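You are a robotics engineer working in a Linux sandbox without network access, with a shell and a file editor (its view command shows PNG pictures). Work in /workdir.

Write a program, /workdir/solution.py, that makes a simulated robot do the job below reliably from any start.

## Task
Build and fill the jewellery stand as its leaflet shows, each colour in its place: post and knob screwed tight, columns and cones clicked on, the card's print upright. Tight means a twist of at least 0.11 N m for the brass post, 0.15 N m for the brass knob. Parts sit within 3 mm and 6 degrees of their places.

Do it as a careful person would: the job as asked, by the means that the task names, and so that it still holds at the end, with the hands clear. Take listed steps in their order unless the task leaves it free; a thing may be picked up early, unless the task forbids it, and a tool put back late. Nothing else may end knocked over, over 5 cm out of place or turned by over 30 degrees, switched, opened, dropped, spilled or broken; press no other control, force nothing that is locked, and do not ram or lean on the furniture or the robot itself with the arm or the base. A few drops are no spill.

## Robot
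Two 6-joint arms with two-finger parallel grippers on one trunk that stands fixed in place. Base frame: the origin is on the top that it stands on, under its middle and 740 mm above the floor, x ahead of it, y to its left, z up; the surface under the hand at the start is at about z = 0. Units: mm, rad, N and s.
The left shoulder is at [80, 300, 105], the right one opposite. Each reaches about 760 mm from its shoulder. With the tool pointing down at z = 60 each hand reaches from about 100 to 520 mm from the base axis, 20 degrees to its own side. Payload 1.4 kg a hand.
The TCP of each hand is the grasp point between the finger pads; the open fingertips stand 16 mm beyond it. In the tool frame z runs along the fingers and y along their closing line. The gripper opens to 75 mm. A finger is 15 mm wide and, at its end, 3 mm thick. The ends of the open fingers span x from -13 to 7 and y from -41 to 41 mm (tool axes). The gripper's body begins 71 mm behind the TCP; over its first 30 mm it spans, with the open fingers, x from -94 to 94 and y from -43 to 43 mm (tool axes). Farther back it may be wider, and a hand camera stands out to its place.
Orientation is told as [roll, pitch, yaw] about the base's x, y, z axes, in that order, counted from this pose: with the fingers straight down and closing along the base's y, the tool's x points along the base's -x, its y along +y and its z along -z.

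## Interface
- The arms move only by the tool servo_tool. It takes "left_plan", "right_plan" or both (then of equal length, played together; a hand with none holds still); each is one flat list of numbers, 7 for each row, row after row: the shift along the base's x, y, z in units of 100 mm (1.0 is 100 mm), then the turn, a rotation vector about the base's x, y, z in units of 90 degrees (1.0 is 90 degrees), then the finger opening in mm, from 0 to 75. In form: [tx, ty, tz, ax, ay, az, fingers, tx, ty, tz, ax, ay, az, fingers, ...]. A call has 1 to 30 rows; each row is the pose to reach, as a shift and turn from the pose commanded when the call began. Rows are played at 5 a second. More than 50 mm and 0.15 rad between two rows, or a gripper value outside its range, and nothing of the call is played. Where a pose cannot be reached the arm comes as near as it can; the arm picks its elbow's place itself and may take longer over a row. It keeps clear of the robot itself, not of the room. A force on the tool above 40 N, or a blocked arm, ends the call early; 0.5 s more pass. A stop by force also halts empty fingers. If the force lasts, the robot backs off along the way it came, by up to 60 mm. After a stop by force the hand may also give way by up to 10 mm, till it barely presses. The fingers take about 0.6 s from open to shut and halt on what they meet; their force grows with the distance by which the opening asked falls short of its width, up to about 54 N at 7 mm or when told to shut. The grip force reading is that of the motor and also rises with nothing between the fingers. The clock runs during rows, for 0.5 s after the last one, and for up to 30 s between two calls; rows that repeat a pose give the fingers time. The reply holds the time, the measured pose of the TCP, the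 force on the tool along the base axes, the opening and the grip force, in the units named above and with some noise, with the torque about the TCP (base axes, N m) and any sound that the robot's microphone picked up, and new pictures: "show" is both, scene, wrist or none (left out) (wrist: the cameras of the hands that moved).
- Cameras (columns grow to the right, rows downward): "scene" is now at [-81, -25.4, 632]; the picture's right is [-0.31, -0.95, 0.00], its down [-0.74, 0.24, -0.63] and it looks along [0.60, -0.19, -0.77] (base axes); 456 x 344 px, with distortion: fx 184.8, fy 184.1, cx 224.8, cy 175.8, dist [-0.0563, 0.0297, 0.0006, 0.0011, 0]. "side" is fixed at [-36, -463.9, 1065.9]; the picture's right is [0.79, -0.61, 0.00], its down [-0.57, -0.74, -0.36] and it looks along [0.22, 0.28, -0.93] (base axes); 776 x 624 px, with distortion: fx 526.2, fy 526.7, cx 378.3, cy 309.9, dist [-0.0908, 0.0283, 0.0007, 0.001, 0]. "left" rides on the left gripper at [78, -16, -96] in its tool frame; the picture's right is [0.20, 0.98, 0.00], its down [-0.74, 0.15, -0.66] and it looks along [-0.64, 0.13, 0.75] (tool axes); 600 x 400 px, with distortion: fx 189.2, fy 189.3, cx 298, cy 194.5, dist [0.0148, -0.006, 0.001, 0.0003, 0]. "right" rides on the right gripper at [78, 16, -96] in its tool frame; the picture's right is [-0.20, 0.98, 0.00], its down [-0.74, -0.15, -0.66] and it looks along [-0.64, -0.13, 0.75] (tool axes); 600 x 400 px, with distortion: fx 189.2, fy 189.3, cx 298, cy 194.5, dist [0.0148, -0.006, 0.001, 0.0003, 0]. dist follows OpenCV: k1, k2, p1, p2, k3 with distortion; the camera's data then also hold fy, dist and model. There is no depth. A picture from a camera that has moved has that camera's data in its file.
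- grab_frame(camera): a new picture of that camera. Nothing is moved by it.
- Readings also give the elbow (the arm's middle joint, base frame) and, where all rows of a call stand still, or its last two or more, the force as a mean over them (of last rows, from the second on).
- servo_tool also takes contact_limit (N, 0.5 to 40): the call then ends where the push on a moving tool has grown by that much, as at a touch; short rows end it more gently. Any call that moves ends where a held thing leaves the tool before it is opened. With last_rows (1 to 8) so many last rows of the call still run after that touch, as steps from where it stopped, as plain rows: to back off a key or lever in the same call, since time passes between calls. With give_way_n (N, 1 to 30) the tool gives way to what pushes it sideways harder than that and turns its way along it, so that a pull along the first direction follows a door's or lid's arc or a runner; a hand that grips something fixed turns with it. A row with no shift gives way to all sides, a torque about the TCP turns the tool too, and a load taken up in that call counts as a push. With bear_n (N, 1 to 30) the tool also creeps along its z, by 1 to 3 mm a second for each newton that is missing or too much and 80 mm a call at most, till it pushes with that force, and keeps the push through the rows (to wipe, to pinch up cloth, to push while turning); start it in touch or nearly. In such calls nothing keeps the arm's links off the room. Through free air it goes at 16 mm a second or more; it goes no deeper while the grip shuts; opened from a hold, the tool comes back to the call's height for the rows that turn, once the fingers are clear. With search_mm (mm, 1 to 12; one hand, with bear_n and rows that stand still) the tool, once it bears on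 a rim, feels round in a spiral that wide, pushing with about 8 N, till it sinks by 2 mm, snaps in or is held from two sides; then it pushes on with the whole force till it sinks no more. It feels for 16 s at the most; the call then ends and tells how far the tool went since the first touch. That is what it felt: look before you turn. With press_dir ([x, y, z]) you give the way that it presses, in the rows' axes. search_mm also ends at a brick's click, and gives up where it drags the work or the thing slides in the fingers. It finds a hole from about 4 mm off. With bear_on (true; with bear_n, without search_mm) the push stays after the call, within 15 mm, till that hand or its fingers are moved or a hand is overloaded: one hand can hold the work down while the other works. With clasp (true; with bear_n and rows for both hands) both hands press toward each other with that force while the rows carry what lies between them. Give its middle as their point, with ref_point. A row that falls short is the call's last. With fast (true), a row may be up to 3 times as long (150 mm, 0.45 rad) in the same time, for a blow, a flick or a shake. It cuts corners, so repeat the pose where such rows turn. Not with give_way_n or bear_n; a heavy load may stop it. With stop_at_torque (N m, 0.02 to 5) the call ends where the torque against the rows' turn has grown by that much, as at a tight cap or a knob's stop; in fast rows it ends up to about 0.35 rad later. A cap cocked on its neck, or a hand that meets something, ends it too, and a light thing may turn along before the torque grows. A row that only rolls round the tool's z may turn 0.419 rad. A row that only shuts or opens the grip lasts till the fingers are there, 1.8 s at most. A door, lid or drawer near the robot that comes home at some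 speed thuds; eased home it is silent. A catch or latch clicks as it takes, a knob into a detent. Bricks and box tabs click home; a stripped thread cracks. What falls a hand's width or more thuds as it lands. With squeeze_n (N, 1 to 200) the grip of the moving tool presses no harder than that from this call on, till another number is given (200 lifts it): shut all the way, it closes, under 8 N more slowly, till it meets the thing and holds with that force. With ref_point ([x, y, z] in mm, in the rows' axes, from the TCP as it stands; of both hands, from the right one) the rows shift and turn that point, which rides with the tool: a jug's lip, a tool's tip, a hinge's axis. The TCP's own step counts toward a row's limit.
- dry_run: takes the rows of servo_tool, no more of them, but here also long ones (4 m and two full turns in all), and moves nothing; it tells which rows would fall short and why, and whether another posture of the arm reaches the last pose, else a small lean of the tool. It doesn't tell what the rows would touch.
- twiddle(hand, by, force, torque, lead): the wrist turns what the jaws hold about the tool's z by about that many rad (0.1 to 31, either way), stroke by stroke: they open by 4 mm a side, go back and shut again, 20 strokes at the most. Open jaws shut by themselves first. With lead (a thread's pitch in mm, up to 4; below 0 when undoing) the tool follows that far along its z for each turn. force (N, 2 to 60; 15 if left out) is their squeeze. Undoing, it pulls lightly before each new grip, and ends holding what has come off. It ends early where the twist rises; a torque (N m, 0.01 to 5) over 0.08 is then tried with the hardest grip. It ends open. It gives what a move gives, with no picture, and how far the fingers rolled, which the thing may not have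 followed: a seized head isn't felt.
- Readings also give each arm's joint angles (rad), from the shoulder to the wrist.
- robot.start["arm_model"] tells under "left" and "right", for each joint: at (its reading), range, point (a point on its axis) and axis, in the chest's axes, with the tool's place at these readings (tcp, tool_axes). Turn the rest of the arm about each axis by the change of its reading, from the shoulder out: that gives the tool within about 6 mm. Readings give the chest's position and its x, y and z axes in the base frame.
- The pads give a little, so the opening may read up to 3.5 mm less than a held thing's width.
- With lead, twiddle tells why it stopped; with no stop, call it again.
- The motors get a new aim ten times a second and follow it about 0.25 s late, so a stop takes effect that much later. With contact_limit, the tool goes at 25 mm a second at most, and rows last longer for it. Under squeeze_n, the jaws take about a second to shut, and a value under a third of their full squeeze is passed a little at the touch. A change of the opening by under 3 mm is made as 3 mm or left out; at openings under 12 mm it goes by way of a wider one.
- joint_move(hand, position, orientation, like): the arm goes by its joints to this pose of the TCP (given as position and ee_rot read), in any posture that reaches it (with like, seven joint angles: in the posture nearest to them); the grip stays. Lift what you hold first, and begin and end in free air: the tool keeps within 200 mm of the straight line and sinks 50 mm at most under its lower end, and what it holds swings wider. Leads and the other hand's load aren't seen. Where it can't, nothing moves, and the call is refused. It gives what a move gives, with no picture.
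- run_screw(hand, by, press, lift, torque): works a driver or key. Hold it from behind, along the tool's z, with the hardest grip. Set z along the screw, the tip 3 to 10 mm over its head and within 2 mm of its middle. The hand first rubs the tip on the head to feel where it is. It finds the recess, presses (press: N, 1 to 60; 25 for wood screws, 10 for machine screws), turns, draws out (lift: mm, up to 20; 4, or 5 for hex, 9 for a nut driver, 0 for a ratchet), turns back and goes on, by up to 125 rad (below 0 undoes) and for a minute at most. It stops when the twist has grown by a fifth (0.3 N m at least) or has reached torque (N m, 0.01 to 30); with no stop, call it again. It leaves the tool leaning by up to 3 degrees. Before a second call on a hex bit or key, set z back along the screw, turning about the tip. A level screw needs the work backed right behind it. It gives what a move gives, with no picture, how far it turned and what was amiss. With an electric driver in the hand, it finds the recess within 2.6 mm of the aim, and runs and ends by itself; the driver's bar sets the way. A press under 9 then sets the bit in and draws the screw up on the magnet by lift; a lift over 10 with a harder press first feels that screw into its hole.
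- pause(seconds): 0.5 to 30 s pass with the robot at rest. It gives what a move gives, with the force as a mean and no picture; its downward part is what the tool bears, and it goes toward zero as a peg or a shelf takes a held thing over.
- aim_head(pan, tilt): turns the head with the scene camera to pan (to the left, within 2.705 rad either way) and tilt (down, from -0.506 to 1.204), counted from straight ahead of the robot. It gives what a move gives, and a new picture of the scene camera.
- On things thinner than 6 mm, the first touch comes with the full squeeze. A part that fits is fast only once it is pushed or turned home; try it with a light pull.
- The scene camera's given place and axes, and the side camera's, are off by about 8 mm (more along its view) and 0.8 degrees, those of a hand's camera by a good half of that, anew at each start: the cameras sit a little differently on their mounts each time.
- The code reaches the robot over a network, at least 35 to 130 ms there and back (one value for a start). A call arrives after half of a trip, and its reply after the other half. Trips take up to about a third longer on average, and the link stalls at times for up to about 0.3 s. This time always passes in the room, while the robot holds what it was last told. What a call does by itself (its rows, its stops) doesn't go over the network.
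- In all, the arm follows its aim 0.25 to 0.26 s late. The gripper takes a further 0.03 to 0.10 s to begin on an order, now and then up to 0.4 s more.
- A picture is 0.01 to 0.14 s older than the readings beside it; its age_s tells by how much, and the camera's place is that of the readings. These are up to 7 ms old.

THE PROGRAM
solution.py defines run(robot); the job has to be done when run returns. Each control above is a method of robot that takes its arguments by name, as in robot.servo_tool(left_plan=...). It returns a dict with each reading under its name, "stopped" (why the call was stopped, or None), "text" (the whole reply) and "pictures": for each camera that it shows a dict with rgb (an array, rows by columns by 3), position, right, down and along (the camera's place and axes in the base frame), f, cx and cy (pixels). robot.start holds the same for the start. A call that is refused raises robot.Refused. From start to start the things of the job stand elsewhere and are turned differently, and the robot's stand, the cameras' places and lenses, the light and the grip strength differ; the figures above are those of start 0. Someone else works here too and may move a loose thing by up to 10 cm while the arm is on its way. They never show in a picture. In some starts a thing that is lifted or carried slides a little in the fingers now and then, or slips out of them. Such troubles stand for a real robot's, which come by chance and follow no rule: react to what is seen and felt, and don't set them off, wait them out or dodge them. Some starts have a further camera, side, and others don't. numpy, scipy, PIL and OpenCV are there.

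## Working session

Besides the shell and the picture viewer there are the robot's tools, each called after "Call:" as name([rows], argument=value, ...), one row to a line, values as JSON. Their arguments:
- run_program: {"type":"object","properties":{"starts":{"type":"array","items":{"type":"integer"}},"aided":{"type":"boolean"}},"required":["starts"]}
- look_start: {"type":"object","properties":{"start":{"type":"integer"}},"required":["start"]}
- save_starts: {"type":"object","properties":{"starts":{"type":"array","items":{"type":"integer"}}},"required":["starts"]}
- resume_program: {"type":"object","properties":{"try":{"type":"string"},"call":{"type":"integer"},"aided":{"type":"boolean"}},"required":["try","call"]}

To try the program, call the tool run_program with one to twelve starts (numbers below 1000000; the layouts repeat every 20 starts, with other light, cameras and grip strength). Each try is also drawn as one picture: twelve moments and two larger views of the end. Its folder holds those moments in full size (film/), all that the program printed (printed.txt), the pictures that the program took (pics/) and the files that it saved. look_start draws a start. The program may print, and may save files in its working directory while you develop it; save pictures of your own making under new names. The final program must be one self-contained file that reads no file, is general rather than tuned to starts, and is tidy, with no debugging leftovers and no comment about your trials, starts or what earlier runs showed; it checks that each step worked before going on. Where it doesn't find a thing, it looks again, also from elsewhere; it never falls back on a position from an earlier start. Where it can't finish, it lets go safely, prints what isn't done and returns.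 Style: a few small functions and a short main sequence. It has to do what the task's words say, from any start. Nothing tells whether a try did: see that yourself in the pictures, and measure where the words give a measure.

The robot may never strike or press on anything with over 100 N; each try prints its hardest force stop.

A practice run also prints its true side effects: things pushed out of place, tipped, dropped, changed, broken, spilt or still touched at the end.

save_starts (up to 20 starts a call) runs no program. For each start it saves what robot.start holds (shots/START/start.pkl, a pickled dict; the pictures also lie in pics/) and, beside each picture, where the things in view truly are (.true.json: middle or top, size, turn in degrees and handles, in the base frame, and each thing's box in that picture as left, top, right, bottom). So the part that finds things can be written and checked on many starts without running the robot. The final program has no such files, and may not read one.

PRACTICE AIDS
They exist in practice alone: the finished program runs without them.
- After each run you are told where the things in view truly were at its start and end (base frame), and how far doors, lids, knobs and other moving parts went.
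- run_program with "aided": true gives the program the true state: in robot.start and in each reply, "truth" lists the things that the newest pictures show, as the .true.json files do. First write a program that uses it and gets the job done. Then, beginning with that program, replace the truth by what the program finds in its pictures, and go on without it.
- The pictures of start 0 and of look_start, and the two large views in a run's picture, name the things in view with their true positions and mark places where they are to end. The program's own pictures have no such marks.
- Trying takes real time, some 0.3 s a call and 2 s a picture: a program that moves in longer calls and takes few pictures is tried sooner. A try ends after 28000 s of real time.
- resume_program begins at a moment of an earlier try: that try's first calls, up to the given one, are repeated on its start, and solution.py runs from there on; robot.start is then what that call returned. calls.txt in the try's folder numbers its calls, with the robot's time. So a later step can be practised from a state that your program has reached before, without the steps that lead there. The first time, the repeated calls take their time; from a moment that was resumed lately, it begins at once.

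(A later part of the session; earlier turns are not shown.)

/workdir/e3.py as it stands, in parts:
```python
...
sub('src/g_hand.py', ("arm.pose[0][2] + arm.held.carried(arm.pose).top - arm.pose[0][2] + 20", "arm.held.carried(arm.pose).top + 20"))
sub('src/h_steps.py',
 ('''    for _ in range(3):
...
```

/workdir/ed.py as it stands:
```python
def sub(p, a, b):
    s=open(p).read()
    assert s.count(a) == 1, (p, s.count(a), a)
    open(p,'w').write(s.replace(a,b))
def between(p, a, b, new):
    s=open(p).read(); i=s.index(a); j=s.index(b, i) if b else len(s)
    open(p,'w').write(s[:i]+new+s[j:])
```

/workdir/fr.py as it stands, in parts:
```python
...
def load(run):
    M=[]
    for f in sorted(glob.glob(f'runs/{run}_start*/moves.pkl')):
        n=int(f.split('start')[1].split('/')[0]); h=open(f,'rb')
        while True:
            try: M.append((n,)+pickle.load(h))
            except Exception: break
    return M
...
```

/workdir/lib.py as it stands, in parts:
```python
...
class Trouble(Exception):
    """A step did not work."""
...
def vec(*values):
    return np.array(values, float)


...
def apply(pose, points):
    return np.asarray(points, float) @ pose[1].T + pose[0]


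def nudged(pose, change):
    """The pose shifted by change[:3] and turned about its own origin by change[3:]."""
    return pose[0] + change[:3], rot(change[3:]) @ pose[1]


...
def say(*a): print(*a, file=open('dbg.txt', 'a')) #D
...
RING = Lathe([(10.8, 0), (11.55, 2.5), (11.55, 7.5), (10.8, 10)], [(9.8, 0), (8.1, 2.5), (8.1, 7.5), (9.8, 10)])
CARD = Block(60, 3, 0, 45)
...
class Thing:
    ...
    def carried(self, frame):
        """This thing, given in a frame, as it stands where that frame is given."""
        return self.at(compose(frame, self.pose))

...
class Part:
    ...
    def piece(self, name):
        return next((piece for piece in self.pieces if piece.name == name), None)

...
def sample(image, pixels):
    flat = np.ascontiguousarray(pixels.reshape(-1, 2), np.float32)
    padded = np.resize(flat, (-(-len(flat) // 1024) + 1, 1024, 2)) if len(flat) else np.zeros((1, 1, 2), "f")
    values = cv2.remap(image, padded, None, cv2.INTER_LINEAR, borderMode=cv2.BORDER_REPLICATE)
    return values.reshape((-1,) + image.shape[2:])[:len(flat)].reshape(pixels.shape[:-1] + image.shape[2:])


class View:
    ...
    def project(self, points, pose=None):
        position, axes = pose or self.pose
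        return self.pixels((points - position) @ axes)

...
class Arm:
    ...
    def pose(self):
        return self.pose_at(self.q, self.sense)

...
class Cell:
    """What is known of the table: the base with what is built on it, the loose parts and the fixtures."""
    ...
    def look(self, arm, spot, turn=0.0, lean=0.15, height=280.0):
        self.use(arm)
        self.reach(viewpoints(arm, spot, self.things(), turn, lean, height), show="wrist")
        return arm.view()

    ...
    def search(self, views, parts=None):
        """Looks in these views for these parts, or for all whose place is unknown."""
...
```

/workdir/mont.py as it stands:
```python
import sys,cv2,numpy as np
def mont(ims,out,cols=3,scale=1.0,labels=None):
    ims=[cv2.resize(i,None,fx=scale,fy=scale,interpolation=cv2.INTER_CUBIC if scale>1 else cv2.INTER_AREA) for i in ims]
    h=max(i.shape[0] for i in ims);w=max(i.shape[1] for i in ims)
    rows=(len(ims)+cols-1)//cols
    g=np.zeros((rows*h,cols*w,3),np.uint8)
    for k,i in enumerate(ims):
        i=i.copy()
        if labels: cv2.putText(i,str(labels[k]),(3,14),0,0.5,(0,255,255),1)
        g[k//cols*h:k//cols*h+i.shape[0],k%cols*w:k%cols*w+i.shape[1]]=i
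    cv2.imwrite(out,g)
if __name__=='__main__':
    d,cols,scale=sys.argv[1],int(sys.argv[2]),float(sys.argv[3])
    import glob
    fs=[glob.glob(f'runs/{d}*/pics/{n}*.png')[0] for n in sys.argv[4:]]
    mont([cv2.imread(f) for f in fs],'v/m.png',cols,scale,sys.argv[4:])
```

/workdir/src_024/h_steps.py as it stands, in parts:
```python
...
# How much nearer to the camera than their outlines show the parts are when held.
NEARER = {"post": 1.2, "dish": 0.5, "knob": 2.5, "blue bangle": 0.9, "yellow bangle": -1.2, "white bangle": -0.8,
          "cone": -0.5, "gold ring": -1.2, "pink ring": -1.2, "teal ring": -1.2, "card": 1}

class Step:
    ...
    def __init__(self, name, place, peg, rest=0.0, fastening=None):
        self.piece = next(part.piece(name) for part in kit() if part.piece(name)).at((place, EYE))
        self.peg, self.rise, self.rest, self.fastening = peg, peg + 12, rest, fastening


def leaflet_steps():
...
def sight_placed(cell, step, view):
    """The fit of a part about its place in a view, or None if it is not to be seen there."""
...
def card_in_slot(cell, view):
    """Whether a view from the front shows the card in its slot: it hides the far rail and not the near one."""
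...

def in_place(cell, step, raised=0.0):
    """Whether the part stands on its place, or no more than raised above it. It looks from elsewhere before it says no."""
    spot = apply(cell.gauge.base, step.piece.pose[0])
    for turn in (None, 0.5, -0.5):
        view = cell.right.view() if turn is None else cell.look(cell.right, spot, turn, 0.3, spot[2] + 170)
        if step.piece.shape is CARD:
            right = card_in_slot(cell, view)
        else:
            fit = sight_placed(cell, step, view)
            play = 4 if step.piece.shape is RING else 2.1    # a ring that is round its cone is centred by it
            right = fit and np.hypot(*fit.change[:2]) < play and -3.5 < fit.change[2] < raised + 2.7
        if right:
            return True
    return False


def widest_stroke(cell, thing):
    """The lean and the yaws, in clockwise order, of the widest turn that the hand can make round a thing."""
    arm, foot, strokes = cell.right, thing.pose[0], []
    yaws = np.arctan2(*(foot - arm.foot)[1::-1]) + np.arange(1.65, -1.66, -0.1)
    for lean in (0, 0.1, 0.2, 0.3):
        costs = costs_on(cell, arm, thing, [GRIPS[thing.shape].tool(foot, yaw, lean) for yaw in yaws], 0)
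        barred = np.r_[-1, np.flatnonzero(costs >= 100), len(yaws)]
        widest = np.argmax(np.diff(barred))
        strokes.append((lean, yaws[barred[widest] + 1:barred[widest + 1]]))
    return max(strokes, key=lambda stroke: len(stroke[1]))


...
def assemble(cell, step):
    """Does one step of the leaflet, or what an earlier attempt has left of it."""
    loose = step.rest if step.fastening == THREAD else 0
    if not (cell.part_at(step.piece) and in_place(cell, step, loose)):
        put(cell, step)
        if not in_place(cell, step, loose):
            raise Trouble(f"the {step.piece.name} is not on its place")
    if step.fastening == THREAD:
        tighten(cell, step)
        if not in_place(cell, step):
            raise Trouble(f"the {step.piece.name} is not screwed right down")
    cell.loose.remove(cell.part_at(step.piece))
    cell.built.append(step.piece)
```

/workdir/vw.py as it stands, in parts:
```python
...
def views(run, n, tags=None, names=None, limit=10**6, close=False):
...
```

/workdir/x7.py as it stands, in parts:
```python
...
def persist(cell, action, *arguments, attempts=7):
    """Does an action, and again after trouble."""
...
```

```bash
cd /workdir; for s in 32 13 20 30 23; do echo "== $s"; awk '/^put red/{f=1} f&&/^pick/{exit} f' runs/024_start$s/dbg.txt | grep -v "sink" | cut -c1-170; done
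```

```text
== 32
put red bangle t715
  reach 0 lack 0 [ 331.9 -146.6   34.5] yaw -0.79 lean 0.81 top 136
  gauge slab True 755 846 [ 3.1  1.8  0.3 10.7 -1.8  2.7]
  held [84] [99] [ 0.9  0.   0.8 -6.8 24.9  7.2]  [84] [ 0.5  0.   1.2 -7.  27.4  7.3] w 68.2
  gauge slab True 756 840 [ 1.5  2.   0.6 10.1 -0.5  3.2]
  held [82] [99] [ 0.8  0.   0.7 -3.7 28.   3.9]  [84] [ 0.6  0.   0.9 -3.7 30.4  3.9] w 68.2
  settled 0 [-0.6  0.4 -2.1] [-0.1 -5.7 -4.   4.3 10.  -1.7]
  laid [0.3 0.4 1.3] t731 F[-1.1, 1.1, 3.8] M[0.07, 0.11, -0.04] w68.2 f57 
  gauge slab True 364 441 [-0.3  1.   1.   6.1  0.5 -0.3]
  held [0] [5] [0. 0. 0. 0. 0. 0.] SLID [92] [ 2.1  0.   1.7 -7.7 77.6  9.4] w 68.2
  second [-0.1 -1.5  1.6] felt 2.3 yaw 0.94
  settled 0 [ 0.4 -0.   1.6] [-0.  -8.8 -0.5 -3.5  6.9 -6.1]
  centred [ 0.4 -0.   3.1] t732 F[-0.2, 0.7, -3.3] M[0.03, -0.05, 0.02] w68.2 f58 
  gauge slab True 699 812 [1.7 0.9 0.4 4.4 2.  1.7]
  placed red bangle [115] [135] [ 2.8  2.8 -1.  -5.6  4.6 -0. ]
  reach 0 lack 0 [ 351.3 -189.9  140.4] yaw 1.29 lean 0.30 top 191
  gauge slab True 228 252 [ 2.7 -0.2  0.1  1.1 -3.6  0.9]
  placed red bangle [38] [41] [ 2.4  2.6 -0.1  1.3  0.5 -0. ]
  reach 0 lack 0 [ 270.4 -174.   155.2] yaw -0.01 lean 0.43 top 191
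  gauge slab True 762 879 [ 1.3  0.3  0.2  3.5 -3.8 -0.6]
  placed red bangle [112] [167] [ 1.   1.3 -0.1 -6.5 -7.6 -0.1]
  reach 0 lack 0 [148.9  21.9 205.3] yaw 1.37 lean 0.28 top 207
== 13
put red bangle t709
  reach 0 lack 0 [ 275.1 -140.4   38.1] yaw 1.05 lean 0.31 top 140
  gauge slab True 314 337 [ 1.2  1.7  0.2  5.1 -0.1  3.6]
  held [149] [164] [-2.3 -0.4  1.8 -7.1  1.5  2.9]  [152] [-2.6 -0.4  2.1 -6.9 -0.9  2.9] w 67.7
  gauge slab True 316 341 [-0.3  0.8  0.4  3.1  0.6  0.4]
  held [139] [166] [-2.4 -0.3  1.9 -5.8 -2.1  2.4]  [141] [-2.7 -0.4  2.3 -5.  -5.9  2.2] w 67.7
  settled 1 [-0.3  1.1  1.1] [-0.5  2.8 -6.6 -0.5 -0.9 -1.3]
  laid [ 1.3  0.9 -1.4] t728 F[0.9, -1.9, 7.3] M[0.01, 0.29, -0.01] w67.7 f58 
  gauge slab True 194 319 [-0.1  1.7  0.8  9.3 -5.5 -0.7]
  held [55] [68] [-0.6 -0.5 -0.1  3.6 27.2 -0.2]  [53] [-0.5 -0.4 -0.1  1.7 33.9  0.2] w 67.7
  second [ 2.5  0.8 -0.5] felt -0.4 yaw 2.47
  settled 4 [-0.7  0.6 -0.5] [-1.7 -3.4 -0.1 -2.2  0.1 -1. ]
  centred [-0.7  0.6  1. ] t734 F[0.6, 0.4, -2.2] M[0.08, -0.01, 0.03] w67.7 f57 
  gauge slab True 292 339 [ 1.   0.5  0.5  3.7 -0.6 -0.5]
  placed red bangle [130] [185] [ -2.6   0.1  -0.4   1.5 -17.1   0.1]
  reach 0 lack 0 [ 288.5 -170.7  145. ] yaw 1.45 lean 0.30 top 146
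  gauge slab True 247 273 [ 0.9  0.3  0.4  1.2 -1.6 -1. ]
  placed red bangle [60] [87] [-1.6  0.4  0.   0.3 -1.9 -0. ]
  reach 0 lack 0 [144.   34.8 171.5] yaw 1.37 lean 0.15 top 172
== 20
put red bangle t717
  reach 0 lack 0 [ 310.1 -127.9   39.2] yaw 1.05 lean 0.19 top 164
  gauge slab True 289 305 [ 1.6  1.5  0.2  4.2 -1.2  3.7]
  held [172] [203] [-1.9 -0.3  2.  -2.8 -6.6  0.7]  [172] [-2.1 -0.3  2.2 -2.7 -9.1  0.7] w 67.6
  gauge slab True 302 319 [-0.   1.1  0.2  3.7  1.2  3.1]
  held [173] [204] [ -1.9  -0.2   2.   -1.2 -10.    0.3]  [172] [ -2.   -0.2   2.2  -1.5 -12.3   0.4] w 67.6
  settled 1 [ 0.6  0.3 -1.3] [ 1.5 -4.3 -1.6  1.4 -1.4  1.2]
  laid [ 1.   0.5 -1.9] t735 F[0.9, 0.9, 5.9] M[-0.1, 0.09, 0.07] w67.6 f54 
  gauge slab True 197 292 [-0.3  1.2  0.3  2.7 -1.3 -1.4]
  held [91] [104] [-0.6 -0.7 -0.3 12.6 -0.7 -2.3]  [91] [-0.6 -0.7 -0.4 12.9 -1.  -2.3] w 67.6
  second [ 1.7  0.6 -2. ] felt -0.9 yaw 2.49
  settled 2 [ 0.5  0.3 -0.3] [-0.9 -5.4 -4.7 -1.  -3.4  1.6]
  centred [0.5 0.3 1.2] t739 F[-4.5, -1.2, -1.5] M[-0.03, 0.01, -0.04] w67.6 f54 
  gauge slab True 241 306 [ 1.1 -0.4  0.6  2.4 -1.1 -3.1]
  placed red bangle [197] [212] [-1.8  0.9 -0.6 -6.4 -7.8  0.1]
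  reach 0 lack 2 [153.6  27.6 205.8] yaw 1.33 lean 0.28 top 205
== 30
put red bangle t733
  reach 0 lack 0 [ 335.3 -136.8   35.1] yaw 1.05 lean 0.20 top 159
  gauge slab True 288 303 [ 2.6  0.7  0.4  4.  -3.5 -0.8]
  held [160] [191] [-0.9 -0.7  1.7 -4.5 -4.6  1.5]  [157] [-1.  -0.7  1.9 -4.2 -6.3  1.5] w 68.2
  gauge slab True 281 294 [-0.6 -0.1  0.7  2.1  0.2 -0.4]
  held [155] [193] [-1.  -0.6  1.8 -4.  -5.6  1.4]  [152] [-1.2 -0.6  2.1 -3.1 -8.6  1.2] w 68.2
  settled 1 [-0.5 -0.2  0.5] [-5.   2.9 -9.   2.  -0.7 -3.2]
  laid [ 0.4 -0.8  1.3] t751 F[0.7, -1.9, 6.1] M[0.01, 0.11, 0.08] w68.2 f55 
  gauge slab True 184 274 [ 0.6  1.4  0.9  7.9 -4.7  4. ]
  held [65] [96] [ -0.1  -0.2  -1.5   0.2 -42.    0.1]  [67] [  0.1  -0.1  -2.7   7.  -65.8  -0.8] w 68.2
  second [ 2.4 -0.1 -2.4] felt 2.3 yaw 2.56
  settled 4 [ 0.  -1.1  2. ] [-2.  20.2 -3.1 -9.6 -8.4 -0.8]
  centred [ 0.  -1.1  3.5] t758 F[-1.8, -4.5, 6.5] M[0.05, -0.01, 0.04] w68.2 f55 
  gauge slab True 268 322 [ 0.4  1.3  0.9  5.4 -1.3  3.9]
  placed red bangle [158] [227] [ 1.6  0.9 -0.6  2.8 -5.5 -0. ]
  reach 0 lack 0 [181.   -5.1 209.6] yaw 1.23 lean 0.28 top 208
== 23
put red bangle t904
  reach 0 lack 7 [ 358.8 -132.8   38.8] yaw 1.05 lean 0.20 top 136
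  gauge slab True 302 318 [0.3 1.5 0.3 3.8 1.1 9.4]
  held [150] [192] [ -3.4  -0.9   2.6 -20.8 -12.5   4.5]  [158] [ -3.9  -1.    3.3 -19.6 -18.5   4.1] w 68.5
  gauge slab True 300 311 [ 0.7  0.6  0.9  1.2 -1.   5. ]
  held [160] [193] [ -3.9  -0.8   3.2 -18.3 -13.2   3.9]  [161] [ -4.3  -0.9   3.8 -17.7 -19.3   3.7] w 68.5
  settled 1 [ 0.6 -0.4 -0.9] [ 2.4 -8.  -0.5 -3.9  1.3  0.1]
  laid [ 0.2 -0.1 -2.4] t924 F[1.4, 0.6, 6.8] M[-0.04, 0.19, 0.02] w68.5 f58 
  gauge slab True 209 304 [ 1.1  0.8  1.4 -0.2 -2.3 -0.5]
  held [76] [99] [ -2.7  -0.8   0.3  10.1 -18.   -1.5]  [79] [ -2.9  -0.8   0.5  10.  -18.4  -1.4] w 68.5
  second [ 2.3 -0.5 -2.4] felt -1.4 yaw 2.58
  settled 2 [-0.3  0.3  1. ] [ 0.4  0.9 -9.4  3.2  2.2  0.8]
  centred [-0.3  0.3  2.5] t928 F[-5.0, -1.1, -1.1] M[0.0, -0.08, 0.01] w68.5 f58 
  gauge slab True 288 327 [ 0.7  0.7  0.8  1.5 -1.   2.5]
  placed red bangle [150] [212] [ -0.6  -1.4  -0.4  -4.7 -16.3   0.5]
  reach 0 lack 0 [134.7  11.9 210.8] yaw 1.40 lean 0.28 top 211
```

```bash
cd /workdir; for s in 21 22 23 30 32; do echo "== $s"; grep -B5 -A7 "TROUBLE.*\(where it was\|short\)" runs/024_start$s/dbg.txt | grep -v "sink\|gauge" | cut -c1-210; done
```

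```text
== 21
  reach 0 lack 1 [ 200.5 -518.8  215. ] yaw -1.00 lean 0.50 top 220
  reach 0 lack 0 [369.5  79.2 200.8] yaw -0.67 lean 0.28 top 198
pick red bangle left [437.2   9.7  -1.7] tilt 0.00 cost 0.3 t708
  reach 0 lack 0 [435.7  11.2  16.7] yaw -0.79 lean 0.20 top 42
  sight red bangle [19] [267] [-0.8 -5.   0.6 -0.1 -0.   0. ]
TROUBLE Trouble('the red bangle is not where it was') t710
  reach 0 lack 0 [375.   81.7 200.8] yaw -0.66 lean 0.28 top 198
  found red bangle [458.6 -85.2  -0.2] [(64, 0.91, 0, 0)]
  reach 0 lack 0 [314.8 351.7 215. ] yaw 0.20 lean 0.50 top 214
  reach 0 lack 0 [ 435.2 -155.8  183.5] yaw 0.99 lean 0.28 top 188
pick red bangle right [455.4 -90.3  -1.9] tilt 0.01 cost 0.2 t722
  reach 0 lack 0 [453.3 -90.3  16.5] yaw -0.00 lean 0.20 top 52
  sight red bangle [238] [280] [-1.9  0.3  0.2  1.3 -3.   0.6]
== 22
  STOP t800 F[0.5, 0.8, 6.6] M[-0.03, 0.24, 0.03] w74.5 f0 right hand out of reach, approached as far as the arm can: row 3 (row 3: the arm would meet the robot's body; short by 5.0 mm and 0.0 rad)
  STOP t802 F[0.2, 1.2, 8.0] M[-0.02, 0.22, 0.0] w74.5 f0 right hand out of reach, approached as far as the arm can: row 4 (row 4: the arm would meet the robot's body; short by 7.0 mm and 0.0 rad)
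  STOP t804 F[0.0, 0.7, 7.2] M[-0.01, 0.18, -0.02] w74.5 f0 right hand out of reach, approached as far as the arm can: row 4 (row 4: the arm would meet the robot's body; short by 7.0 mm and 0.017 rad)
TROUBLE Trouble('the arm fell short') t805
  reach 0 lack 0 [ 248.1 -273.3  196. ] yaw 0.23 lean 0.30 top 194
  reach 0 lack 0 [121.6 -47.5 191.2] yaw 1.40 lean 0.15 top 190
pick red bangle right [116.    7.8  -0.5] tilt 0.00 cost 0.5 t814
  reach 0 lack 0 [116.    5.7  17.9] yaw 1.57 lean 0.20 top 42
  sight red bangle [218] [282] [-1.9 -0.6  2.1  3.7  3.  -1.1]
  sight red bangle [228] [285] [ 0.  -0.4  0.   2.7  1.2 -0.1]
--
  reach 0 lack 0 [397.5 171.5 203.8] yaw -0.40 lean 0.28 top 206
  found purple bangle [327.8  13.9  -2.1] [(54, 0.84, 0, 0)]
pick white bangle left [473.7 125.3  -1.4] tilt 0.00 cost 0.0 t1018
  reach 0 lack 0 [471.9 126.3  16.9] yaw -0.52 lean 0.20 top 43
  sight white bangle [40] [220] [27.6  7.9 -3.2 -0.1  0.4  0.1]
TROUBLE Trouble('the white bangle is not where it was') t1021
  reach 0 lack 0 [396.7 172.9 203.8] yaw -0.40 lean 0.28 top 206
  found white bangle [509.6  47.1  -0.8] [(66, 0.84, 0, 0)]
  reach 0 lack 0 [368.6  62.7 218.3] yaw -0.01 lean 0.41 top 219
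pick white bangle left [510.2  46.2   2.1] tilt 0.00 cost 0.6 t1027
  reach 0 lack 0 [506.4  48.4  20.7] yaw -0.52 lean 0.40 top 47
  sight white bangle [209] [238] [-3.6 -1.  -2.  -0.7 -2.4 -0. ]
  sight white bangle [196] [238] [ 0.4  0.   1.5 -0.6 -3.   0. ]
== 23
  placed column [198] [219] [0.1 0.  0.8 2.7 6.6 0.1]
  reach 0 lack 4 [ 399.9 -479.6  224.6] yaw -0.44 lean 0.41 top 224
pick column right [ 537.3 -521.5    1.5] tilt 0.02 cost 3.2 t700
  reach 0 lack 0 [ 536.9 -521.3   52.1] yaw -0.52 lean 0.60 top 110
  sight column [66] [217] [ 33.9 -18.   -0.4  -0.7   1.4  -1.3]
TROUBLE Trouble('the column is not where it was') t702
  reach 0 lack 0 [ 245.9 -270.9  202.8] yaw 0.26 lean 0.30 top 203
  reach 0 lack 0 [ 397.7 -477.7  224.6] yaw -0.43 lean 0.41 top 224
  found column [ 603.3 -565.2    0. ] [(57, 0.9, 0, 0), (47, 0.84, 0, 8)]
  reach 0 lack 0 [ 390.4 -529.6  239.4] yaw -0.25 lean 0.54 top 240
pick column right [ 603.3 -565.2    0. ] tilt 0.00 cost 4.7 t712
  reach 0 lack 0 [ 603.8 -565.5   49.5] yaw -0.52 lean 0.80 top 108
--
  reach 0 lack 0 [134.7  11.9 210.8] yaw 1.40 lean 0.28 top 211
pick blue bangle right [133.  108.2  -1.7] tilt 0.00 cost 1.4 t936
  reach 0 lack 0 [133.  108.2  15.8] yaw 1.31 lean 0.00 top 43
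  sight blue bangle [247] [302] [-4.2 -3.   4.5 -1.3  4.2  0.4]
  sight blue bangle [114] [302] [-3.3  2.5  2.1 -1.1 -3.6  0. ]
TROUBLE Trouble('the blue bangle is not where it was') t940
  reach 0 lack 0 [ 245.5 -270.9  202.8] yaw 0.26 lean 0.30 top 203
  reach 0 lack 0 [132.   10.1 210.8] yaw 1.40 lean 0.28 top 211
  found blue bangle [127.4 108.9  -1.1] [(104, 0.92, 0, 0)]
  reach 0 lack 0 [170.7  43.  185.8] yaw 1.91 lean 0.28 top 186
pick blue bangle right [126.  109.5   0.2] tilt 0.00 cost 1.4 t951
  reach 0 lack 0 [126.  109.5  17.7] yaw 1.57 lean 0.00 top 43
--
  reach 0 lack 0 [ 200.5 -518.8  215. ] yaw -1.00 lean 0.50 top 215
  reach 0 lack 0 [444.7 150.2 217.7] yaw -0.42 lean 0.41 top 214
pick white bangle left [567.1  69.1   0.5] tilt 0.00 cost 2.0 t1066
  reach 0 lack 0 [562.5  77.   17.5] yaw -1.05 lean 0.80 top 37
  sight white bangle [66] [205] [ -6.3   0.6 -11.7  -1.2   3.9  -1.2]
TROUBLE Trouble('the white bangle is not where it was') t1069
  reach 0 lack 0 [442.  149.9 217.7] yaw -0.43 lean 0.41 top 214
  found white bangle [564.3  70.3  -0.8] [(65, 0.83, 0, 0)]
  reach 0 lack 0 [437.9  82.9 192.7] yaw 0.07 lean 0.41 top 189
pick white bangle left [567.1  69.8   0.8] tilt 0.00 cost 2.2 t1076
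  reach 0 lack 0 [564.7  78.7  17.7] yaw -1.31 lean 0.80 top 38
  sight white bangle [109] [183] [-0.3  1.3  3.7 -6.2 -4.4  0.6]
  sight white bangle [107] [183] [-0.7 -1.  -0.8 -1.4 -1.3  0. ]
== 30
  reach 0 lack 0 [ 200.5 -518.8  215. ] yaw -1.00 lean 0.50 top 210
  reach 0 lack 0 [328.6 153.1 189.8] yaw -0.56 lean 0.15 top 188
pick green bangle left [354.8 114.   -2.3] tilt 0.01 cost 0.0 t1031
  reach 0 lack 0 [353.  115.   16.1] yaw -0.52 lean 0.20 top 40
  sight green bangle [13] [259] [ 5.4  9.8  0.9 -0.2  0.1  0.2]
TROUBLE Trouble('the green bangle is not where it was') t1033
  reach 0 lack 0 [320.8 157.4 189.8] yaw -0.56 lean 0.15 top 188
  found green bangle [286.   98.   -1.7] [(89, 0.74, 0, 0)]
  reach 0 lack 0 [245.1 113.8 164.8] yaw 0.07 lean 0.15 top 162
pick green bangle left [289.6  93.   -1. ] tilt 0.00 cost 0.0 t1040
  reach 0 lack 0 [288.1  94.5  17.4] yaw -0.79 lean 0.20 top 41
  sight green bangle [145] [263] [-0.1 -2.7  1.8 -3.2 -2.1  0. ]
  sight green bangle [163] [283] [-0.5 -0.6 -0.1 -3.6 -2.7 -0. ]
== 32
  placed purple bangle [170] [217] [-0.2  0.7 -0.3  8.  13.1 -0.1]
  reach 0 lack 0 [ 405.1 -372.8  166.9] yaw -0.14 lean 0.15 top 169
pick cone right [ 441.1 -356.7   -1.7] tilt 0.01 cost 0.4 t1156
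  reach 0 lack 0 [ 440.2 -355.3   28.7] yaw -1.05 lean 0.20 top 73
  sight cone [30] [109] [12.6 -8.5  5.1  0.1  0.1 -0. ]
TROUBLE Trouble('the cone is not where it was') t1158
  reach 0 lack 0 [ 210.5 -287.4  197.4] yaw 0.24 lean 0.30 top 199
  reach 0 lack 0 [ 226.9 -434.9  191.9] yaw -0.57 lean 0.15 top 193
  found cone [ 434.8 -454.    -0.1] [(39, 1.0, 0, 0), (39, 1.0, 0, 1)]
pick cone right [ 281.8 -442.3   -0.6] tilt 0.01 cost 0.1 t1166
  reach 0 lack 0 [ 280.3 -441.4   29.8] yaw -0.52 lean 0.20 top 82
  sight cone [100] [107] [-0.4  2.2 -0.  -4.   2.4 -1. ]
```

```bash
cd /workdir; cat > cardv.py <<'EOF'
import sys,glob,os
from vw import *
ims=[];names=[]
for d in sorted(glob.glob(f'runs/{sys.argv[1]}_start*')):
    n=d.split('start')[1]
    V=views(sys.argv[1],n,['held'],'card')
    for v in V[-1:]:
        card=v.k['pieces'][0].carried(v.k['pose'])
        side=np.sign((v.pose[0]-card.pose[0])@card.pose[1][:,1])
        # rectified face, as seen by somebody in front of it, z up
        xs=np.linspace(-33,33,264); zs=np.linspace(48,-3,204)
        P=np.stack(np.broadcast_arrays(-side*xs[None],1.5*side,zs[:,None]),-1)
        px=v.project(apply(card.pose,P.reshape(-1,3))).reshape(204,264,2)
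        ims.append(np.uint8(sample(v.rgb,px))[...,::-1].copy()); names.append(n)
mont(ims,'v/m.png',5,1,names)
EOF
python3 cardv.py 024; ls runs/024_start21/film | tail -4; ls runs/024_start21/pics | tail -5
```

```text
08_934s.png
09_1093s.png
10_1344s.png
11_1568s.png
996_right.png
998_right.json
998_right.png
999_right.json
999_right.png
```

View /workdir/v/m.png

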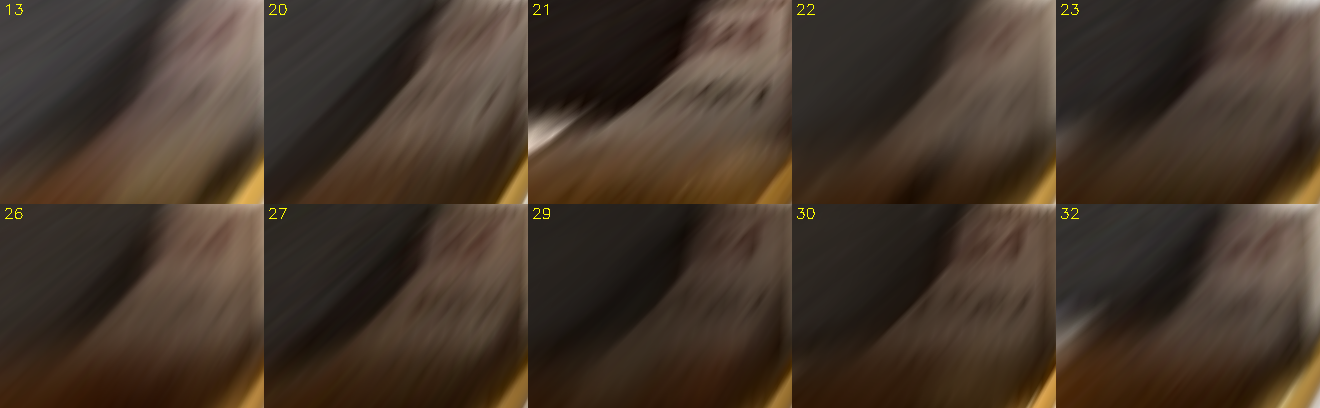

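```bash
cd /workdir; python3 - <<'EOF'
import glob,cv2,numpy as np,json,re
from mont import mont
ims=[];names=[]
cards={'21':(236,-319,41),'22':(303,-343,41),'30':(247,-334,41),'13':(219,-339,41),'20':(242,-328,41),'23':(278,-324,41),'26':(256,-336,41),'27':(259,-333,41),'29':(257,-337,41),'32':(227,-330,41)}
for n,c in cards.items():
    fs=sorted(glob.glob(f'runs/024_start{n}/pics/*_right.png'),key=lambda f:int(re.search(r'/(\d+)_right',f)[1]))
    f=fs[-1]; im=cv2.imread(f); j=json.load(open(f[:-4]+'.json'))
    R=np.array([j['right'],j['down'],j['along']]); p=R@(np.array(c)-j['position']); u=int(189*p[0]/p[2]+298); v=int(189*p[1]/p[2]+194)
    x0=np.clip(u-45,0,510); y0=np.clip(v-45,0,310)
    ims.append(cv2.rotate(cv2.resize(im[y0:y0+90,x0:x0+90],None,fx=3,fy=3,interpolation=cv2.INTER_CUBIC),cv2.ROTATE_180)); names.append(n)
mont(ims,'v/m.png',5,1,names)
EOF
```

```text
(no output)
```

View /workdir/v/m.png

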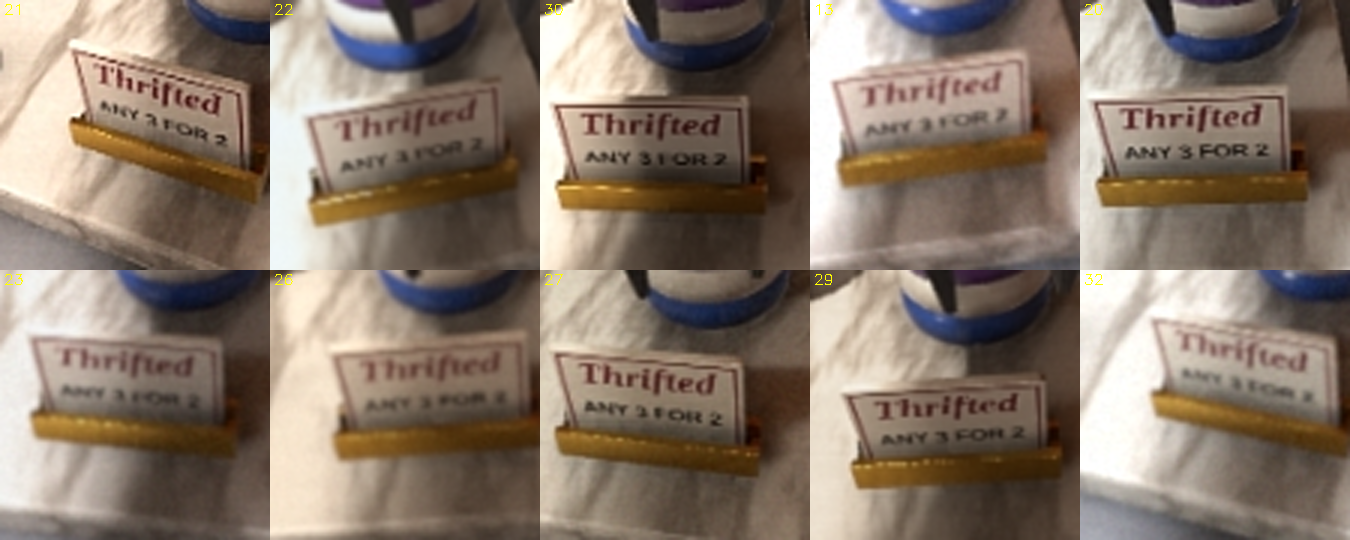

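```bash
cd /workdir; grep -n "^[a-zA-Z]\|gauge slab False" runs/019_start13/dbg.txt | cut -c1-160 | head -40
```

```text
80:pick knob right [ 190.4 -528.8   -2.5] tilt 0.00 cost 0.0 t87
90:DROP knob [ 238.9 -595.2  120.8] t101
99:pick knob right [ 240.  -505.2    6.4] tilt 1.35 cost 3.8 t126
121:aside knob right [ 200. -555.    0.] gap 47 lean -0.67 left 0.00
132:pick knob right [ 199.9 -560.6   -0.8] tilt 0.00 cost 0.0 t180
141:GOT knob t200 cpu 60
142:aside knob right [ 200. -555.    0.] gap 47 lean 0.20 left 0.00
152:pick cone right [ 177.7 -464.6   -0.4] tilt 0.01 cost 0.1 t214
162:DROP cone [ 405.8 -152.5  109.2] t233
168:pick cone right [ 435.7 -148.6   14.1] tilt 1.83 cost 13.1 t253
190:aside cone right [140. -30.   0.] gap 54 lean -0.64 left 0.41
202:pick cone right [148.  -52.7  14. ] tilt 0.01 cost 0.1 t334
211:GOT cone t364 cpu 117
212:aside cone right [140. -30.   0.] gap 53 lean 0.18 left 0.00
221:pick column right [ 441.6 -367.2    2.3] tilt 0.01 cost 0.0 t379
231:DROP column [ 191.3 -461.5  109.8] t397
237:pick column right [ 228.  -491.4   27. ] tilt 1.67 cost 11.3 t418
246:aside column right [ 110. -585.    0.] gap 59 lean -0.88 left 0.00
257:pick column right [ 108.2 -586.9    3.6] tilt 0.03 cost 0.0 t486
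266:GOT column t516 cpu 179
267:aside column right [ 110. -585.    0.] gap 59 lean 0.18 left 0.00
276:pick post right [ 383.3 -642.1    8. ] tilt 0.01 cost 1.2 t529
286:DROP post [ 415.  -256.2  123.3] t546
292:pick post right [ 421.  -254.9   10.1] tilt 1.55 cost 7.3 t568
311:aside post right [ 410. -285.    0.] gap 46 lean -0.94 left 0.00
319:pick post right [ 424.1 -300.8    1. ] tilt 0.01 cost 0.0 t643
328:GOT post t680 cpu 254
329:aside post right [ 410. -285.    0.] gap 46 lean 0.21 left 0.00
340:END t698 cpu 254
```

```bash
cd /workdir; cat > e6.py <<'EOF'
from ed import sub, between
sub('src/h_steps.py', '''NEARER = {"post": 1.2, "dish": 0.5, "knob": 2.5, "blue bangle": 0.9, "yellow bangle": -1.2, "white bangle": -0.8,
          "cone": -0.5, "gold ring": -1.2, "pink ring": -1.2, "teal ring": -1.2, "card": 1}''',
'''NEARER = {"post": 1.2, "dish": 0.5, "knob": 2.5, "cone": -0.5, "card": 1,
          "red bangle": -0.5, "blue bangle": 0.3, "yellow bangle": -1.2, "white bangle": -0.8,
          "green bangle": 0.8, "purple bangle": -0.6, "gold ring": -1.2, "pink ring": -1.2, "teal ring": -1.2}''')
sub('src/h_steps.py', '''        self.peg, self.rise, self.rest, self.fastening = peg, peg + 12, rest, fastening
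''', '''        self.peg, self.rise, self.rest, self.fastening = peg, peg + 12, rest, fastening
        self.play = 4.0 if self.piece.shape is RING else 2.0    # mm that it may seem off; a ring is centred by its cone
''')
between('src/h_steps.py', 'def in_place(', 'def widest_stroke(', '''def in_place(cell, step, raised=0.0):
    """Whether the part stands on its place, or no more than raised above it. It looks from elsewhere before it says no."""
    spot, fits = apply(cell.gauge.base, step.piece.pose[0]), []
    for turn in (None, 0.5, -0.5):
        view = cell.right.view() if turn is None else cell.look(cell.right, spot, turn, 0.3, spot[2] + 170)
        if step.piece.shape is CARD:
            if card_in_slot(cell, view):
                return True
        elif fit := sight_placed(cell, step, view):
            fits.append(fit)
            off = np.average([each.change[:2] for each in fits], 0, [each.matched[0] for each in fits])
            if np.hypot(*off) < step.play and -3.5 < fit.change[2] < raised + 2.7:
                return True
    return False


''')
sub('src/h_steps.py', '''        if not in_place(cell, step, loose):
            raise Trouble(f"the {step.piece.name} is not on its place")
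''', '''        if not in_place(cell, step, loose):
            step.play += 0.2 * (step.play < 2.7)
            raise Trouble(f"the {step.piece.name} is not on its place")
''')
EOF
python3 e6.py; python3 --version
cat > x12.py <<'EOF'
import os, traceback
_fetch = fetch; _n = [0]; _rng = np.random.default_rng(int(os.getcwd().split('start')[-1]))
def fetch(cell, step):
    out = _fetch(cell, step); _n[0] += 1
    if not hasattr(step, 'done') and step.piece.name in ('post', 'column', 'blue bangle'):
        step.done = 1; a = _rng.uniform(0, 6.28); d = _rng.uniform(40, 95)
        cell.gauge.base = nudged(cell.gauge.base, vec(d * np.cos(a), d * np.sin(a), 0, 0, 0, _rng.uniform(-.1, .1)))
        say("CORRUPT", d * np.cos(a), d * np.sin(a))
        out = _fetch(cell, step)
    return out
def run(robot):
    cell, failed = Cell(robot), []
    try:
        persist(cell, Cell.survey, attempts=2)
        for step in leaflet_steps()[:7]:
            persist(cell, assemble, step, attempts=5)
        persist(cell, finish, attempts=2)
    except Exception: say("CRASH", traceback.format_exc()[-900:])
    say("END", failed, "t%.0f" % cell.arm.reply["time"], "cpu %.0f" % __import__("time").process_time())
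EOF
cat src/z_main.py x12.py > x7.py; ./build.sh x7.py
```

```text
Python 3.13.15
```

Call:
run_program(starts=[37,38,39], aided=true)

```text
start 37: the program ran to its end; ended at 1112 s after 609 calls; force stops 0; side effects: none; picture: runs/025_start37/film.png
truly, at the start (base frame, mm): marble base middle [264.0, -248.0, 19.0], turned -95.0 degrees; red bangle middle [447.0, -59.0, 8.0], turned 165.0 degrees; yellow bangle middle [169.0, -6.0, 8.0], turned -156.0 degrees; green bangle middle [339.0, 123.0, 8.0], turned 173.0 degrees; blue bangle middle [225.0, 116.0, 8.0], turned -174.0 degrees; white bangle middle [494.0, 123.0, 8.0], turned 171.0 degrees; purple bangle middle [341.0, -19.0, 8.0], turned 158.0 degrees; gold ring middle [290.0, 233.0, 5.0], turned -164.0 degrees; pink ring middle [409.0, 217.0, 5.0], turned 179.0 degrees; teal ring middle [155.0, 114.0, 5.0], turned -147.0 degrees; trinket dish middle [305.0, -525.0, 8.0], turned -156.0 degrees; price card middle [236.0, -662.0, 31.0], turned -69.0 degrees; bangle column middle [456.0, -391.0, 41.0], turned -121.0 degrees; bangle column middle [422.0, -518.0, 41.0], turned -69.0 degrees; ring cone middle [254.0, -442.0, 22.0], turned -97.0 degrees; ring cone middle [329.0, -438.0, 22.0], turned -90.0 degrees
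truly, at the end (base frame, mm): marble base middle [264.0, -248.0, 19.0], turned -95.0 degrees; red bangle middle [306.0, -151.0, 26.0], turned -149.0 degrees; yellow bangle middle [169.0, -6.0, 8.0], turned -156.0 degrees; green bangle middle [339.0, 123.0, 8.0], turned 173.0 degrees; blue bangle middle [290.0, -350.0, 26.0], turned 36.0 degrees; white bangle middle [494.0, 123.0, 8.0], turned 171.0 degrees; purple bangle middle [341.0, -19.0, 8.0], turned 158.0 degrees; gold ring middle [290.0, 233.0, 5.0], turned -164.0 degrees; pink ring middle [409.0, 217.0, 5.0], turned 179.0 degrees; teal ring middle [155.0, 114.0, 5.0], turned -147.0 degrees; trinket dish middle [304.0, -252.0, 116.0], turned -94.0 degrees; price card middle [236.0, -662.0, 31.0], turned -68.0 degrees; bangle column middle [307.0, -152.0, 59.0], turned -60.0 degrees; bangle column middle [291.0, -351.0, 59.0], turned -69.0 degrees; ring cone middle [254.0, -442.0, 22.0], turned -97.0 degrees; ring cone middle [329.0, -438.0, 22.0], turned -90.0 degrees

start 38: the program ran to its end; ended at 1131 s after 670 calls; force stops 0; side effects: jw blue is still touched; picture: runs/025_start38/film.png
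truly, at the start (base frame, mm): marble base middle [324.0, -242.0, 19.0], turned -81.0 degrees; red bangle middle [453.0, -12.0, 8.0], turned 177.0 degrees; yellow bangle middle [135.0, 0.0, 8.0], turned 151.0 degrees; green bangle middle [336.0, 126.0, 8.0], turned -176.0 degrees; blue bangle middle [158.0, 127.0, 8.0], turned -172.0 degrees; white bangle middle [504.0, 111.0, 8.0], turned -147.0 degrees; purple bangle middle [256.0, 16.0, 8.0], turned 163.0 degrees; gold ring middle [353.0, 234.0, 5.0], turned 171.0 degrees; pink ring middle [406.0, 153.0, 5.0], turned -165.0 degrees; teal ring middle [188.0, 226.0, 5.0], turned -167.0 degrees; trinket dish middle [248.0, -549.0, 8.0], turned -178.0 degrees; price card middle [400.0, -656.0, 31.0], turned -81.0 degrees; bangle column middle [491.0, -465.0, 41.0], turned -94.0 degrees; bangle column middle [456.0, -537.0, 41.0], turned -83.0 degrees; ring cone middle [178.0, -329.0, 22.0], turned -86.0 degrees; ring cone middle [216.0, -440.0, 22.0], turned -110.0 degrees
truly, at the end (base frame, mm): marble base middle [324.0, -242.0, 19.0], turned -81.0 degrees; red bangle middle [342.0, -138.0, 26.0], turned -123.0 degrees; yellow bangle middle [135.0, 0.0, 8.0], turned 151.0 degrees; green bangle middle [336.0, 126.0, 8.0], turned -176.0 degrees; blue bangle middle [191.0, -528.0, 210.0], turned 55.0 degrees; white bangle middle [504.0, 111.0, 8.0], turned -147.0 degrees; purple bangle middle [256.0, 16.0, 8.0], turned 163.0 degrees; gold ring middle [353.0, 234.0, 5.0], turned 171.0 degrees; pink ring middle [406.0, 153.0, 5.0], turned -165.0 degrees; teal ring middle [188.0, 226.0, 5.0], turned -167.0 degrees; trinket dish middle [363.0, -237.0, 116.0], turned -118.0 degrees; price card middle [400.0,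 -656.0, 31.0], turned -81.0 degrees; bangle column middle [374.0, -336.0, 59.0], turned -93.0 degrees; bangle column middle [344.0, -138.0, 59.0], turned 50.0 degrees; ring cone middle [178.0, -329.0, 22.0], turned -86.0 degrees; ring cone middle [216.0, -440.0, 22.0], turned -110.0 degrees

start 39: the program ran to its end; ended at 1048 s after 580 calls; force stops 0; side effects: none; picture: runs/025_start39/film.png
truly, at the start (base frame, mm): marble base middle [286.0, -233.0, 19.0], turned -108.0 degrees; red bangle middle [449.0, 5.0, 8.0], turned -177.0 degrees; yellow bangle middle [207.0, 8.0, 8.0], turned -162.0 degrees; green bangle middle [355.0, 92.0, 8.0], turned 168.0 degrees; blue bangle middle [200.0, 117.0, 8.0], turned 173.0 degrees; white bangle middle [499.0, 98.0, 8.0], turned 178.0 degrees; purple bangle middle [341.0, -6.0, 8.0], turned -172.0 degrees; gold ring middle [429.0, 158.0, 5.0], turned 170.0 degrees; pink ring middle [369.0, 233.0, 5.0], turned -176.0 degrees; teal ring middle [220.0, 199.0, 5.0], turned 148.0 degrees; trinket dish middle [384.0, -519.0, 8.0], turned 177.0 degrees; price card middle [300.0, -659.0, 31.0], turned -82.0 degrees; bangle column middle [457.0, -410.0, 41.0], turned -95.0 degrees; bangle column middle [484.0, -530.0, 41.0], turned -72.0 degrees; ring cone middle [277.0, -481.0, 22.0], turned -96.0 degrees; ring cone middle [326.0, -435.0, 22.0], turned -95.0 degrees
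truly, at the end (base frame, mm): marble base middle [286.0, -233.0, 19.0], turned -108.0 degrees; red bangle middle [351.0, -149.0, 26.0], turned -162.0 degrees; yellow bangle middle [207.0, 8.0, 8.0], turned -162.0 degrees; green bangle middle [355.0, 92.0, 8.0], turned 168.0 degrees; blue bangle middle [290.0, -339.0, 26.0], turned 53.0 degrees; white bangle middle [499.0, 98.0, 8.0], turned 178.0 degrees; purple bangle middle [341.0, -6.0, 8.0], turned -172.0 degrees; gold ring middle [429.0, 158.0, 5.0], turned 170.0 degrees; pink ring middle [369.0, 233.0, 5.0], turned -176.0 degrees; teal ring middle [220.0, 199.0, 5.0], turned 148.0 degrees; trinket dish middle [323.0, -246.0, 116.0], turned -169.0 degrees; price card middle [299.0, -659.0, 31.0], turned -82.0 degrees; bangle column middle [350.0, -148.0, 59.0], turned -48.0 degrees; bangle column middle [288.0, -339.0, 59.0], turned -102.0 degrees; ring cone middle [277.0, -481.0, 22.0], turned -96.0 degrees; ring cone middle [326.0, -435.0, 22.0], turned -95.0 degrees
```

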